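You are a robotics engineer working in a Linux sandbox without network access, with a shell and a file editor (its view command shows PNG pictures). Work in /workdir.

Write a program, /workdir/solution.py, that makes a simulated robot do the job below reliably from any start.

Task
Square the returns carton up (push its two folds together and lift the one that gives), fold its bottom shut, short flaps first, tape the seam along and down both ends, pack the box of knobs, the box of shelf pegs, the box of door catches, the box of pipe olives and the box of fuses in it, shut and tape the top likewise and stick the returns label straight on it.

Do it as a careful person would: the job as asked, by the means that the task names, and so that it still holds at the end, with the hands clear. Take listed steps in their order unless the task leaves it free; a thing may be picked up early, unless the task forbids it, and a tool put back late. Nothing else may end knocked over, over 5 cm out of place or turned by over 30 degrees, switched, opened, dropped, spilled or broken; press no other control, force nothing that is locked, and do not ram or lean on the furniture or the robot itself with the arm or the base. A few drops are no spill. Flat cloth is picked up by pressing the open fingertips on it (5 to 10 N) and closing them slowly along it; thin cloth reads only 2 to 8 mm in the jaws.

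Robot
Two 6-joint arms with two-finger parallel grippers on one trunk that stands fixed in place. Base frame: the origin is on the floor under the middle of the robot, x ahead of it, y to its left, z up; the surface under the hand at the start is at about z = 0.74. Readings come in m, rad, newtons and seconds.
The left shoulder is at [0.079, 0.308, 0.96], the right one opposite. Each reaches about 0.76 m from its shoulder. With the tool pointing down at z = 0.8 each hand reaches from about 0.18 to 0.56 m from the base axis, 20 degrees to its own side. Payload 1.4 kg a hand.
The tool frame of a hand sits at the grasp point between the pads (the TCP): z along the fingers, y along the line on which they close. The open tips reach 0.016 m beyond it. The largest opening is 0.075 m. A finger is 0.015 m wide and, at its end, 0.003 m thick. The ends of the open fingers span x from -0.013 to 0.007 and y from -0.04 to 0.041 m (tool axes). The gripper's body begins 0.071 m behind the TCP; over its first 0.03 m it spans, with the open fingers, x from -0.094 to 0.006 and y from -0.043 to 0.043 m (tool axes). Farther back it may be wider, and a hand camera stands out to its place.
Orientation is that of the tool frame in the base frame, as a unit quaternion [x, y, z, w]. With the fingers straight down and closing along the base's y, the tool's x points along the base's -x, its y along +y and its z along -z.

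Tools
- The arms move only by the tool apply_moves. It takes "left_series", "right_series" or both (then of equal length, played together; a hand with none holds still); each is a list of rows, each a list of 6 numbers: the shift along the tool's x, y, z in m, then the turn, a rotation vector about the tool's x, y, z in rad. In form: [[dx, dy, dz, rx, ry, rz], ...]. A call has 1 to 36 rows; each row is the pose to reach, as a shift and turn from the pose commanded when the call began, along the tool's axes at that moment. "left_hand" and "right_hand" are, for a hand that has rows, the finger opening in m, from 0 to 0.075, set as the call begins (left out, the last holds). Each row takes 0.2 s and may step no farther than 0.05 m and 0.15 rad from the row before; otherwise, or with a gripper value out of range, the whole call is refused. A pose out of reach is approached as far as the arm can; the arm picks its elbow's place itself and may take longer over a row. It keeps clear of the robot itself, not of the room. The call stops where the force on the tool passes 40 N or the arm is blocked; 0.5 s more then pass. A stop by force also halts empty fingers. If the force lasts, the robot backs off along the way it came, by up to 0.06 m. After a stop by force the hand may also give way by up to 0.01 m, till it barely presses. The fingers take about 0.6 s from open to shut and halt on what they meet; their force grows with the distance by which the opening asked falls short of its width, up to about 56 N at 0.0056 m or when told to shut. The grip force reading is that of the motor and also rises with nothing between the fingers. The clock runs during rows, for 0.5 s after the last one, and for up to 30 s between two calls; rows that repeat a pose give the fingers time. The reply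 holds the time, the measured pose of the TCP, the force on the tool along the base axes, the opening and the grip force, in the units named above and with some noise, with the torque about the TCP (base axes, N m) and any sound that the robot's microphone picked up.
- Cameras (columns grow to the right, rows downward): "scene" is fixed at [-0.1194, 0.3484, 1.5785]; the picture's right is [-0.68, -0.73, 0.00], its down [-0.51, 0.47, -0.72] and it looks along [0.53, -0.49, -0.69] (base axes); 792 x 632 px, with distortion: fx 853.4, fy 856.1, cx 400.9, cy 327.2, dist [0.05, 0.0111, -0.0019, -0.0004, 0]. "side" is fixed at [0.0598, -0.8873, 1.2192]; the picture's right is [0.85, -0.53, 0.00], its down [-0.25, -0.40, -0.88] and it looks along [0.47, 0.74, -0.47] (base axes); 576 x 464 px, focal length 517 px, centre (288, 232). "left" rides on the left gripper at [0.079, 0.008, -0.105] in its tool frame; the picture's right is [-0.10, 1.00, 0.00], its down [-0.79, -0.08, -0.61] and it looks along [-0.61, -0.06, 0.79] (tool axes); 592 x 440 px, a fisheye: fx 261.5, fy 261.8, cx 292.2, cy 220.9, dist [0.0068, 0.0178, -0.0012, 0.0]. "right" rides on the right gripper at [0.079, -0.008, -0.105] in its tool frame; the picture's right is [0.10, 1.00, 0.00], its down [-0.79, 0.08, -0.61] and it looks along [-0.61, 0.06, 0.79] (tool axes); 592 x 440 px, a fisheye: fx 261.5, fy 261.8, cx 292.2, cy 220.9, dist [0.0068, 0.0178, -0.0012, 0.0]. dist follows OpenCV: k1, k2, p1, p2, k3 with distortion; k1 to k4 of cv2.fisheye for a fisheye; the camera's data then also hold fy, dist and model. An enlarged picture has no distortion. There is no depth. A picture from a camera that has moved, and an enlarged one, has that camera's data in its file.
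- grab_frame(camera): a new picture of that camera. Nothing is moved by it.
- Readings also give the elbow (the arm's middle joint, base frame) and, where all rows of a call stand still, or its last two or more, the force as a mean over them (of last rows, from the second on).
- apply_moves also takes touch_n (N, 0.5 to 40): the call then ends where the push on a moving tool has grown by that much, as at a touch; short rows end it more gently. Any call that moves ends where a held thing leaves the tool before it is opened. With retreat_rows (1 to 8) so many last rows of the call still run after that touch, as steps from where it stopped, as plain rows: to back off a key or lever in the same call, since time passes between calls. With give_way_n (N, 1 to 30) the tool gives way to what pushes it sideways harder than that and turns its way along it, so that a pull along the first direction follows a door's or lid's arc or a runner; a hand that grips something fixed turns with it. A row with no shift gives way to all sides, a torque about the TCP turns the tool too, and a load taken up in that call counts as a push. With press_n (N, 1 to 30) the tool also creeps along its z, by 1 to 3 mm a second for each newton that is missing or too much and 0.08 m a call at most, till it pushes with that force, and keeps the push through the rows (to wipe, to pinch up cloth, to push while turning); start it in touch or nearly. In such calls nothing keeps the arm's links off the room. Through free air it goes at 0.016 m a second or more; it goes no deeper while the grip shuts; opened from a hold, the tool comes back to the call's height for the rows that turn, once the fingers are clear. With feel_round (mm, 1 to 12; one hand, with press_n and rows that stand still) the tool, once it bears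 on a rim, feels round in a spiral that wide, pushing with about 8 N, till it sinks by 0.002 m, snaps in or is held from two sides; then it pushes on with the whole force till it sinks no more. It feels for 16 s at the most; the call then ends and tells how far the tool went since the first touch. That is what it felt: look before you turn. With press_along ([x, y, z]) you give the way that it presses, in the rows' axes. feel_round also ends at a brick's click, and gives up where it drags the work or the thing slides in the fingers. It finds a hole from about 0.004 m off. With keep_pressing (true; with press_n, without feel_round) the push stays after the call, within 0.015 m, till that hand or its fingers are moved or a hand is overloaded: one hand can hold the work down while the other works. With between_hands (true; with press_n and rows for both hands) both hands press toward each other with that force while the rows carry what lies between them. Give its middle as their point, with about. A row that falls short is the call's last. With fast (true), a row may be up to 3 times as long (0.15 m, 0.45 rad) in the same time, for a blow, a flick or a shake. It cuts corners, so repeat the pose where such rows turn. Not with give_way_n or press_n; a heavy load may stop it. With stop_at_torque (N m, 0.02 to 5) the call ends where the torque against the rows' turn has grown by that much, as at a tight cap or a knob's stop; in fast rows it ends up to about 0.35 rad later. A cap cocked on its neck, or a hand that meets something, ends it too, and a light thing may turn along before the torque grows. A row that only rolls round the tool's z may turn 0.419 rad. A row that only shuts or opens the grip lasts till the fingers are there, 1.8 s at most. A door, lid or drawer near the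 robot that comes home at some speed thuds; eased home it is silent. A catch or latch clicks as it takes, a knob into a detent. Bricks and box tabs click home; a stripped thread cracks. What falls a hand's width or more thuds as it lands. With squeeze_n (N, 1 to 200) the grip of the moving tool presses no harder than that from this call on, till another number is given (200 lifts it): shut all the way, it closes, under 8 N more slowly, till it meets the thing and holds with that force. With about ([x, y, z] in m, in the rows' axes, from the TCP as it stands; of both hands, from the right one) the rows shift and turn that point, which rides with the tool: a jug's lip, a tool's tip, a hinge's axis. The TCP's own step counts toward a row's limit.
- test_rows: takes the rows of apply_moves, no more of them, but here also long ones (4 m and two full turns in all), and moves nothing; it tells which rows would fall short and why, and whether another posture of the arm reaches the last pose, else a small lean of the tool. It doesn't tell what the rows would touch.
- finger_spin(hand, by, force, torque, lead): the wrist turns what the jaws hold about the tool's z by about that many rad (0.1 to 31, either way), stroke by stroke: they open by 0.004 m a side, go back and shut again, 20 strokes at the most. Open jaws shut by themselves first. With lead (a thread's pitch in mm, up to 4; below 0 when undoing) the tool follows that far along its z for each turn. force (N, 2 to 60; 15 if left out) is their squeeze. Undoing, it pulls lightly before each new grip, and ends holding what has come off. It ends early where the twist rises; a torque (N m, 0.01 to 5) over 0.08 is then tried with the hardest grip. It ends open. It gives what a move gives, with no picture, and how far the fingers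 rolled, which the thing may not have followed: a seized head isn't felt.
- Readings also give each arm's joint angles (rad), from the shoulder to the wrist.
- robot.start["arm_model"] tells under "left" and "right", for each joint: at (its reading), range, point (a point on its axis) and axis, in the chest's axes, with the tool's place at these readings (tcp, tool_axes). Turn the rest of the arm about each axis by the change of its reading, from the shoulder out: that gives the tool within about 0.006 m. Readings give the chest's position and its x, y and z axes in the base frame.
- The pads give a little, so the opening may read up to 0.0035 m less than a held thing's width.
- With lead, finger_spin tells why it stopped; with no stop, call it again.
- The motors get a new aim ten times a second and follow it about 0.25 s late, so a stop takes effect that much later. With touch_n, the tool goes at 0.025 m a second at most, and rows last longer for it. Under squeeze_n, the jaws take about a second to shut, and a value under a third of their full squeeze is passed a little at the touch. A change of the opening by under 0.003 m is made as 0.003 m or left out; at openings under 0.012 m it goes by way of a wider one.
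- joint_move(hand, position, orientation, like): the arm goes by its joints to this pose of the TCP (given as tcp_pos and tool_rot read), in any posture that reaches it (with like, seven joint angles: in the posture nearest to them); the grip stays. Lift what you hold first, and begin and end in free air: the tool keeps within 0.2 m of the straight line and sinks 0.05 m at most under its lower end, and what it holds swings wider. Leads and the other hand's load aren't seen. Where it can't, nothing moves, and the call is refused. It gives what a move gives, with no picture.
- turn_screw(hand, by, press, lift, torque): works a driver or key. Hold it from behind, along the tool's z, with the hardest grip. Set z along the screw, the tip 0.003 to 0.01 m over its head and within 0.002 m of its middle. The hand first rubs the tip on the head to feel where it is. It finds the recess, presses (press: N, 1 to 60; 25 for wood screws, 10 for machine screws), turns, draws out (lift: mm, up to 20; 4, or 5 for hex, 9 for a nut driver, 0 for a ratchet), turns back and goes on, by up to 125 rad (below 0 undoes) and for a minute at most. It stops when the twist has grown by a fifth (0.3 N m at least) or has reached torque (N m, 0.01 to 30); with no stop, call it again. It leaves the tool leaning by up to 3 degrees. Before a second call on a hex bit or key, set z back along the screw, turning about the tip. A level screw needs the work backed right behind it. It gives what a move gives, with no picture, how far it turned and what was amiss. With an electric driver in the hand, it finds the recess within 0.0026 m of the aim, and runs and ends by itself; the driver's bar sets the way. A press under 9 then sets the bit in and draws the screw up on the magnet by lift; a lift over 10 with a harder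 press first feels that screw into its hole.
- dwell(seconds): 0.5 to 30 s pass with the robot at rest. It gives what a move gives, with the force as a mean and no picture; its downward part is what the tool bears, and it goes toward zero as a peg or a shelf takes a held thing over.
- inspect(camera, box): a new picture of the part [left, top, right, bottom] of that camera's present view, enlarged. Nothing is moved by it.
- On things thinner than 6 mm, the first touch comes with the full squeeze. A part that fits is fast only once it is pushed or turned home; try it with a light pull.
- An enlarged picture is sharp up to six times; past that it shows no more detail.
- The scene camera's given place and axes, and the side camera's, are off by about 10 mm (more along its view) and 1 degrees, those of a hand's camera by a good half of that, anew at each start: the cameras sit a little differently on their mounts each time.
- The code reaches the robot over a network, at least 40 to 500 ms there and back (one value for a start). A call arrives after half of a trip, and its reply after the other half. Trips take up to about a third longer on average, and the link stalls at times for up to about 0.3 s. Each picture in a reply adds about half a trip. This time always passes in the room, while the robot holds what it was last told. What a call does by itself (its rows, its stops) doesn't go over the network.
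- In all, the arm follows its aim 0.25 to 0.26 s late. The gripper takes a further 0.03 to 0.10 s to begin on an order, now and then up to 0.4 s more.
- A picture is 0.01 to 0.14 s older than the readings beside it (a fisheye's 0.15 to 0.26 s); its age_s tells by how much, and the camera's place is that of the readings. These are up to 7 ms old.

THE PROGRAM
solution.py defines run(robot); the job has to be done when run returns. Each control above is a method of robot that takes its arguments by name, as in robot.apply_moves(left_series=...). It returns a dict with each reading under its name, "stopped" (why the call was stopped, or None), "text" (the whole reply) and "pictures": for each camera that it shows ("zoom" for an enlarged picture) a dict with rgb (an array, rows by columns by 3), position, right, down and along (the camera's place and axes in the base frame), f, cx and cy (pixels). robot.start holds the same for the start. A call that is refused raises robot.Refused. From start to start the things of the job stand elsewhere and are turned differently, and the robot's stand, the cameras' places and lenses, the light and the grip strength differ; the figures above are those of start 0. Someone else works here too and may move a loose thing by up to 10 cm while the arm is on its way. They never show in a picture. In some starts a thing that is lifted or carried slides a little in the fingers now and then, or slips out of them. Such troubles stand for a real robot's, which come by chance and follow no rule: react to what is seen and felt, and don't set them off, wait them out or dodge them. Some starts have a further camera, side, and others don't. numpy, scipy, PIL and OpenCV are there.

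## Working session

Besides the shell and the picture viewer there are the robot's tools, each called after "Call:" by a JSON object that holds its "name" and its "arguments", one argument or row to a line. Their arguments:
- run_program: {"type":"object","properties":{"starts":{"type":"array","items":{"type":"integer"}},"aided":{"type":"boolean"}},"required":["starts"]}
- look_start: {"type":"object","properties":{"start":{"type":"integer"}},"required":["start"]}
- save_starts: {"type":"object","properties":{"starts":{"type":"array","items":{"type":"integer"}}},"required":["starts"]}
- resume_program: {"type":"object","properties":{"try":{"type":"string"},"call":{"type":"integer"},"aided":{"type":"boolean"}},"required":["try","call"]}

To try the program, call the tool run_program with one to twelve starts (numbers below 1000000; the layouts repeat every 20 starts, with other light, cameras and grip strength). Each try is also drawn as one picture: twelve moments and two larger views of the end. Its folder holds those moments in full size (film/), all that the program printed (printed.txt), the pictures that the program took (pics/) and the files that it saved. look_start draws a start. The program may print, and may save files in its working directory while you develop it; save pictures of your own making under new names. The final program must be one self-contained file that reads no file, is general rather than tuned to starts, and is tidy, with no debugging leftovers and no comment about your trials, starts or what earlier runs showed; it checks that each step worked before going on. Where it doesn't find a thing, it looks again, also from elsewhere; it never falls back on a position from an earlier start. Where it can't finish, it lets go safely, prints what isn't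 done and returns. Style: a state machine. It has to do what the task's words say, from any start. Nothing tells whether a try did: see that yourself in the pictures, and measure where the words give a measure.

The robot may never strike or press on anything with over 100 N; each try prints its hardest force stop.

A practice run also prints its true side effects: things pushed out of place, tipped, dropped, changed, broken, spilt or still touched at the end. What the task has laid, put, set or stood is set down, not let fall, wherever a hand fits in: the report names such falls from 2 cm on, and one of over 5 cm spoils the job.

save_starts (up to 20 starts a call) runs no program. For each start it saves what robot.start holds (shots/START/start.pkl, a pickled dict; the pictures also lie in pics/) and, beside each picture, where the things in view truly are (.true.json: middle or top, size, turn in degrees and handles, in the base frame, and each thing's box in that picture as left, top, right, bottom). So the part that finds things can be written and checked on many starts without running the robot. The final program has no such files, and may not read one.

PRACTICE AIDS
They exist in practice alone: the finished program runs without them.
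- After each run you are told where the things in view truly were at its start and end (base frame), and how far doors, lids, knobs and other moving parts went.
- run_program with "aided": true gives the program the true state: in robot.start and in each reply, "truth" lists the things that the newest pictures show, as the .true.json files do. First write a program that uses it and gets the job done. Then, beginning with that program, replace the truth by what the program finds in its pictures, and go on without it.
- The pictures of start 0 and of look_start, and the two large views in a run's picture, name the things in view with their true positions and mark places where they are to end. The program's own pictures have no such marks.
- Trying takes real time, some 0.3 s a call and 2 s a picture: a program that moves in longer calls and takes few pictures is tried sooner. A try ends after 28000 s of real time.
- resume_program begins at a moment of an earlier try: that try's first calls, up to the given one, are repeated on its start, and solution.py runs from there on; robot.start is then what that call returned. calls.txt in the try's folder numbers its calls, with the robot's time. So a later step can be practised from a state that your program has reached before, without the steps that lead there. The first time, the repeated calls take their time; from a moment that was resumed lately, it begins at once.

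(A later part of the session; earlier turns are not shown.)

```bash
cd /workdir && ls && wc -l src/*.py old/*.py old/exp/*.py
```

```text
__pycache__
bak
devlib.py
exp
go.sh
last.sh
lib.py
m.py
mk.sh
mock.py
old
pics
runs
see.sh
shots
solution.py
src
st.sh
start0
tmp
tools_montage.py
tr.sh
   281 src/a_geom.py
   107 src/b_room.py
   251 src/c_motion.py
   209 src/d_things.py
   244 src/e_sight.py
   172 src/f_eyes.py
   243 src/g_bench.py
   128 src/h_survey.py
   180 old/a_geom.py
   182 old/b_motion.py
   143 old/c_room.py
    26 old/d_gun.py
    57 old/dev.py
    67 old/e_carton.py
   147 old/f_sight.py
    35 old/exp/e1.py
    32 old/exp/e10.py
    32 old/exp/e11.py
     8 old/exp/e12.py
     4 old/exp/e13.py
     4 old/exp/e14.py
     6 old/exp/e15.py
    18 old/exp/e16.py
    10 old/exp/e17.py
    14 old/exp/e18.py
    14 old/exp/e19.py
    24 old/exp/e2.py
    20 old/exp/e20.py
    18 old/exp/e21.py
    27 old/exp/e22.py
    19 old/exp/e23.py
    22 old/exp/e24.py
    17 old/exp/e25.py
    21 old/exp/e26.py
    19 old/exp/e27.py
    15 old/exp/e28.py
    20 old/exp/e29.py
    24 old/exp/e3.py
    15 old/exp/e30.py
    20 old/exp/e31.py
    26 old/exp/e32.py
    26 old/exp/e4.py
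    21 old/exp/e5.py
     6 old/exp/e6.py
     9 old/exp/e7.py
    26 old/exp/e8.py
    15 old/exp/e9.py
    32 old/exp/lib1.py
   109 old/exp/lib2.py
    37 old/exp/lib3.py
    26 old/exp/lib4.py
  3228 total
```

```bash
cd /workdir && cat src/a_geom.py src/b_room.py
```

```text
"""Makes up the returns carton, packs it, tapes it shut and labels it.

The job is a state machine (class Job, at the end). Each state looks, acts and checks its result.
"""
import enum
import math
import pickle, re, os, glob, time  # DEV

import cv2
import numpy as np
from scipy import ndimage
from scipy.spatial.transform import Rotation


class Trouble(Exception):
    """A step did not work."""


def note(*a):  # DEV
    with open("trace.txt", "a") as f:  # DEV
        print(*a, file=f)  # DEV


# ----------------------------------------------------------------------------
# Geometry. A pose is a 4x4 matrix in the base frame. Most functions also take arrays of their arguments.
# ----------------------------------------------------------------------------
X, Y, Z = np.eye(3)
NOWHERE = np.zeros(3)
rad = np.radians
deg = np.degrees


def vec(*a):
    return np.stack(np.broadcast_arrays(*a), -1).astype(float)


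def times(s, v):
    """Vectors v scaled by numbers s."""
    return np.asarray(s, float)[..., None] * v


def norm(v):
    return np.linalg.norm(v, axis=-1)


def unit(v):
    return times(1 / (norm(v) + 1e-12), v)


def dot(a, b):
    return np.sum(np.multiply(a, b), -1)


def wrap(a, period=2 * math.pi):
    return (a + period / 2) % period - period / 2


def heading(yaw):
    return vec(np.cos(yaw), np.sin(yaw), 0)


def yaw_of(v):
    return np.arctan2(v[..., 1], v[..., 0])


def choices(*options):
    """Every combination of some lists of numbers, as one column for each list."""
    return [column.reshape(-1, 1) for column in np.meshgrid(*options, indexing="ij")]


def rot(axis, angle=1.0):
    """The rotation matrix of the rotation vector axis * angle."""
    v = times(angle, np.asarray(axis, float))
    return Rotation.from_rotvec(v.reshape(-1, 3)).as_matrix().reshape(*v.shape, 3)


def rotvec(R):
    return Rotation.from_matrix(R.reshape(-1, 3, 3)).as_rotvec().reshape(R.shape[:-1])


def columns(*vectors):
    return np.stack(np.broadcast_arrays(*vectors), -1)


def pose(p=NOWHERE, R=np.eye(3)):
    p = np.asarray(p, float)
    T = np.zeros(np.broadcast_shapes(p.shape[:-1], R.shape[:-2]) + (4, 4))
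    T[..., :3, :3], T[..., :3, 3], T[..., 3, 3] = R, p, 1
    return T


def origin(T):
    return T[..., :3, 3]


def axis(T, i):
    return T[..., :3, i]


def along(T, v):
    """Directions given in the frame T, in T's parent frame."""
    return (T[..., :3, :3] @ np.asarray(v, float)[..., None])[..., 0]


def at(T, p):
    """Points given in the frame T, in T's parent frame."""
    return along(T, p) + origin(T)


def inv(T):
    R = np.swapaxes(T[..., :3, :3], -1, -2)
    return pose(-along(R, origin(T)), R)


def lying(x, y, z, yaw):
    return pose(vec(x, y, z), rot(Z, yaw))


def level(T, z):
    """A pose set level at some height, with the heading of its x."""
    return lying(*origin(T)[:2], z, yaw_of(axis(T, 0)))


def shifted(T, d):
    return pose(origin(T) + d, T[..., :3, :3])


def raised(T, height):
    return shifted(T, times(height, Z))


def backed(T, by):
    """A tool drawn back along its fingers."""
    return shifted(T, -times(by, axis(T, 2)))


def nudged(T, by):
    """A pose shifted by three numbers and turned about its origin by three more, all along the base's axes."""
    return pose(origin(T) + by[:3], rot(by[3:6]) @ T[..., :3, :3])


def between(A, B, s):
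    turn = rotvec((inv(A) @ B)[..., :3, :3])
    return pose(origin(A) + times(s, origin(B) - origin(A)), A[..., :3, :3] @ rot(turn, s))


def gap(A, B):
    """Distance and angle between poses."""
    c = (np.sum(A[..., :3, :3] * B[..., :3, :3], (-1, -2)) - 1) / 2
    return norm(origin(A) - origin(B)), np.arccos(np.clip(c, -1, 1))


def chained(*poses):
    """Poses and rows of poses, as one row. With columns of choices, one row for each choice."""
    poses = [T if T.ndim > 2 else T[None] for T in poses]
    lead = np.broadcast_shapes(*(T.shape[:-3] for T in poses))
    return np.concatenate([np.broadcast_to(T, lead + T.shape[-3:]) for T in poses], -3)


def axes(z, x=None, y=None):
    """Tool axes with the fingers along z and x (or y) as near as can be to the one given."""
    z = unit(z)
    y = unit(np.cross(z, np.cross(y, z) if x is None else x))
    return columns(np.cross(y, z), y, z)


def aimed(yaw, lean, roll=0.0):
    """Tool axes that point down, lean out toward yaw and are rolled about the fingers."""
    return rot(Z, yaw) @ rot(Y, math.pi - lean) @ rot(Z, roll)


# ----------------------------------------------------------------------------
# The arms' kinematics. Joints: yaw, shoulder, elbow, wrist pitch, wrist yaw, roll,
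# counted alike for both arms.
# ----------------------------------------------------------------------------
HANDS = ("left", "right")
OTHER = {"left": "right", "right": "left"}
SHOULDER = {"left": vec(0.06, 0.3, 0.96), "right": vec(0.06, -0.3, 0.96)}
SHOULDER_OUT, UPPER_ARM, FOREARM, FOREARM_BEND, WRIST_LINK = 0.02, 0.264, 0.2522, 0.2401, 0.074
WRIST_TO_TCP = vec(0.044, 0, 0.1663)
JOINT_LOW = vec(-2.58, -1.535, 0.34, -1.535, -1.42, -2.059)
JOINT_HIGH = vec(2.58, 2.059, 3.054, 1.535, 1.42, 2.059)
STIFFNESS = vec(80, 80, 80, 10, 10, 10)
FRICTION_LAG = vec(4, 10, 10, 7, 7, 5) / 1000
OPEN = 0.075
TIP = vec(0, 0, 0.016)
HAND_CAMERA = pose((0.079, 0, -0.105), axes(vec(-0.61, 0, 0.79), x=Y))

HAND_BALLS = np.array([(-0.044, 0, -0.166, 0.036), (-0.044, 0, -0.128, 0.034), (-0.044, 0, -0.092, 0.036),
                       (0.085, 0, -0.115, 0.022), (0.05, 0, -0.11, 0.011), (0.02, 0, -0.105, 0.011)]
                      + [(x, y, -0.083, 0.02) for x in (-0.076, -0.012) for y in (-0.026, 0.026)])
FINGER_BALLS = np.repeat([(-0.052, 0.01, -0.056, 0.018), (-0.032, 0.008, -0.036, 0.014), (-0.01, 0.01, -0.052, 0.016),
                          (-0.008, 0.007, -0.026, 0.012), (-0.006, 0.004, -0.006, 0.009), (-0.003, 0.002, 0.009, 0.007)],
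                         2, axis=0)
UPPER, FORE, BODY, CAMERA, FINGERS, TIPS = (slice(*s) for s in ((0, 6), (6, 11), (13, 23), (16, 19), (23, 35), (29, 35)))
NO_BALLS = np.zeros((0, 4))


class Linkage:
    """Where an arm truly is for its joints' readings. Its errors are those of its stand (a shift and a tilt),
    of its six readings, and of its camera's mount (a shift and a turn along the tool's axes)."""

    def __init__(self, hand, errors=np.zeros(17)):
        self.base = pose(SHOULDER[hand] + errors[:3], rot((*errors[3:5], 0)))
        self.offset, self.mount = errors[5:11], errors[11:]

    def chain(self, Q):
        """A point on each joint's axis, the axes, and the tool's pose."""
        q = np.moveaxis(Q + self.offset, -1, 0)
        B = self.base[:3, :3]
        out, across, up = heading(q[0]) @ B.T, heading(q[0] + math.pi / 2) @ B.T, B[:, 2]

        def link(angle):
            return times(np.sin(angle), out) + times(np.cos(angle), up)

        pitch = q[1] + q[2] + q[3]
        shoulder = origin(self.base) + SHOULDER_OUT * out
        elbow = shoulder + UPPER_ARM * link(q[1])
        wrist = elbow + FOREARM * link(q[1] + q[2] - FOREARM_BEND)
        ahead, under = link(pitch), link(pitch + math.pi / 2)
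        centre = wrist + WRIST_LINK * ahead
        z = times(np.cos(q[4]), ahead) - times(np.sin(q[4]), across)
        side = np.cross(z, under)
        x = times(np.cos(q[5]), under) + times(np.sin(q[5]), side)
        R = columns(x, np.cross(z, x), z)
        points = np.stack(np.broadcast_arrays(origin(self.base), shoulder, elbow, wrist, centre, centre), -2)
        turns = np.stack(np.broadcast_arrays(up, across, across, across, under, z), -2)
        return points, turns, pose(centre + R @ WRIST_TO_TCP, R)

    def forward(self, Q):
        return self.chain(Q)[2]

    def torques(self, Q, wrench):
        """The joints' torques for a force and a torque at the TCP."""
        points, turns, T = self.chain(Q)
        force, torque = wrench[..., None, :3], wrench[..., None, 3:]
        return dot(turns, torque + np.cross(origin(T)[..., None, :] - points, force))

    def inverse(self, T):
        """Elbow-up readings for a tool pose, and how far (rad) they stay from their limits."""
        T = inv(self.base) @ T
        cx, cy, cz = np.moveaxis(at(T, -WRIST_TO_TCP), -1, 0)
        yaw = np.arctan2(cy, cx)
        out = times(np.cos(yaw), T[..., 0, :3]) + times(np.sin(yaw), T[..., 1, :3])
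        across = times(np.cos(yaw), T[..., 1, :3]) - times(np.sin(yaw), T[..., 0, :3])
        pitch = (np.arctan2(out[..., 2], T[..., 2, 2]) + 0.5) % (2 * math.pi) - 0.5
        r = np.hypot(cx, cy) - SHOULDER_OUT - WRIST_LINK * np.sin(pitch)
        h = cz - WRIST_LINK * np.cos(pitch)
        cos_bend = (r * r + h * h - UPPER_ARM ** 2 - FOREARM ** 2) / (2 * UPPER_ARM * FOREARM)
        bend = np.arccos(np.clip(cos_bend, -1, 1))
        upper = np.arctan2(r, h) - np.arctan2(FOREARM * np.sin(bend), UPPER_ARM + FOREARM * np.cos(bend))
        Q = vec(yaw, upper, bend + FOREARM_BEND, pitch - upper - bend - FOREARM_BEND,
                np.arcsin(np.clip(-across[..., 2], -1, 1)), np.arctan2(across[..., 0], across[..., 1])) - self.offset
        spare = np.minimum(Q - JOINT_LOW, JOINT_HIGH - Q)
        spare[..., 2] = np.minimum(spare[..., 2], 4 * (0.995 - cos_bend))
        return Q, spare.min(-1)

    def camera(self, Q, mounted=HAND_CAMERA):
        return self.forward(Q) @ nudged(mounted, self.mount)

    def balls(self, Q, width, held=NO_BALLS):
        """Middles and radii of the balls that stand for the arm and for what it holds."""
        points, turns, T = self.chain(Q)
        shoulder, elbow, wrist, centre = np.moveaxis(points[..., 1:5, :], -2, 0)
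        under = turns[..., 4, :]
        fingers = FINGER_BALLS + (0, width / 2, 0, 0)
        fingers[1::2, 1] *= -1
        tool = np.vstack([HAND_BALLS, fingers, held])
        arm = [shoulder + (elbow - shoulder) * s for s in np.linspace(0, 1, 6)]
        arm += [elbow + (wrist - elbow) * s for s in np.linspace(0.2, 1, 5)]
        arm += [centre - 0.062 * under, (wrist + centre) / 2 - 0.03 * under]
        middles = [np.stack(arm, -2), origin(T)[..., None, :] + tool[:, :3] @ np.swapaxes(T[..., :3, :3], -1, -2)]
        return np.concatenate(middles, -2), np.concatenate([[0.042] * 6, [0.038] * 5, [0.036] * 2, tool[:, 3]])


AS_READ = {hand: Linkage(hand) for hand in HANDS}


def tip_at(p, R):
    """The tool's pose with its fingertips at p."""
    return pose(p - R @ TIP, R)


# ----------------------------------------------------------------------------
# Keeping clear. The arms are chains of balls, the things in the room are blocks.
# ----------------------------------------------------------------------------
TABLE = 0.74


def block(T, *size):
    """A block round the origin of T."""
    return T, vec(*size) / 2


def corners(blocks):
    signs = np.hstack(choices(*[(-1, 1)] * 3))
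    return np.concatenate([at(T, signs * half) for T, half in blocks])


FIXTURES = {"robot": [block(pose((0.03, 0, 0.6)), 0.265, 0.92, 0.6), block(pose((-0.05, 0, 1.2)), 0.1, 0.1, 1)],
            "table": [block(pose((0.7, 0, TABLE - 0.1)), 1.2, 3, 0.2)]}


def off_blocks(P, blocks):
    """Distance from points to the nearest of some blocks, below zero inside."""
    flat = P.reshape(-1, 3).T
    least = np.full(flat.shape[1], 1.0)
    for T, half in blocks:
        d = np.abs(T[:3, :3].T @ (flat - T[:3, 3:])) - half[:, None]
        out = np.maximum(d, 0)
        least = np.minimum(least, np.sqrt((out * out).sum(0)) + np.minimum(d.max(0), 0))
    return least.reshape(P.shape[:-1])


def off_balls(P, radii, middles, sizes):
    """For each posture, the least gap between two sets of balls."""
    square = dot(P, P)[..., None] + dot(middles, middles)[..., None, :] - 2 * P @ np.swapaxes(middles, -1, -2)
    return (np.sqrt(np.maximum(square, 0)) - radii[:, None] - sizes).min((-1, -2))


def gaps_of(balls, solid, touched=(), gripped=(), other=None):
    """The least gap of an arm in each posture, to itself, to blocks and to other balls. The fingertips and
    what they hold may meet the blocks that are touched, the whole fingers those that are gripped."""
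    P, radii = balls
    first = FORE.start - 3
    least = off_balls(P[..., BODY.start:, :], radii[BODY.start:], P[..., :4, :], radii[:4])
    for blocks, last in ((solid, None), (touched, TIPS.start), (gripped, FINGERS.start)):
        if len(blocks):
            least = np.minimum(least, (off_blocks(P[..., first:last, :], blocks) - radii[first:last]).min(-1))
    if len(radii) > FINGERS.stop:
        held, arm = slice(FINGERS.stop, None), slice(FORE.stop)
        least = np.minimum(least, off_balls(P[..., held, :], radii[held], P[..., arm, :], radii[arm]))
    if other is not None:
        least = np.minimum(least, off_balls(P, radii, *other))
    return least


def joint_line(a, b, step=0.04):
    return np.linspace(a, b, 2 + int(np.abs(b - a).max() / step))


def joint_distance(a, b):
    return norm((a - b) * (1, 1, 0.8, 0.5, 0.4, 0.25))


def route(start, goal, gaps, margin):
    """Postures along a way through joint space that keeps the margin, but for near its two ends; or None."""
    ends = np.array([start, goal])
    at_ends = np.minimum(gaps(ends) - 0.002, margin)
    rng = np.random.default_rng(0)

    def free(a, b):
        Q = joint_line(a, b)
        need = np.minimum(margin, (at_ends + 0.06 * joint_distance(Q[:, None], ends)).min(1))
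        return bool((gaps(Q) >= need).all())

    def branch(tree, i):
        return [] if i < 0 else branch(tree, tree[1][i]) + [tree[0][i]]

    def shortened(way):
        for _ in range(40):
            if len(way) < 3:
                break
            i, j = np.sort(rng.choice(len(way) - 1, 2, replace=False))
            a, b = (way[k] + (way[k + 1] - way[k]) * rng.choice([0, rng.random(), 1]) for k in (i, j))
            if free(a, b):
                way = way[:i + 1] + [a, b] + way[j + 1:]
                way = [q for k, q in enumerate(way) if k == 0 or joint_distance(q, way[k - 1]) > 1e-9]
        return np.concatenate([[start]] + [joint_line(a, b)[1:] for a, b in zip(way, way[1:])])

    if free(start, goal):
        return joint_line(start, goal)
    trees = [([start], [-1]), ([goal], [-1])]
    for turn in range(900):
        grown, other = trees[turn % 2], trees[1 - turn % 2]
        wish = ends[rng.integers(2)] + rng.normal(size=6) * rng.choice([0.15, 0.4, 0.9])
        wish = np.clip(wish, JOINT_LOW + 0.08, JOINT_HIGH - 0.08)
        i = int(np.argmin(joint_distance(np.array(grown[0]), wish)))
        new = grown[0][i] + (wish - grown[0][i]) * min(1.0, 0.4 / joint_distance(wish, grown[0][i]))
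        if not free(grown[0][i], new):
            continue
        grown[0].append(new)
        grown[1].append(i)
        j = int(np.argmin(joint_distance(np.array(other[0]), new)))
        if free(new, other[0][j]):
            way = branch(grown, len(grown[0]) - 1) + branch(other, j)[::-1]
            return shortened(way if turn % 2 == 0 else way[::-1])
    return None
```

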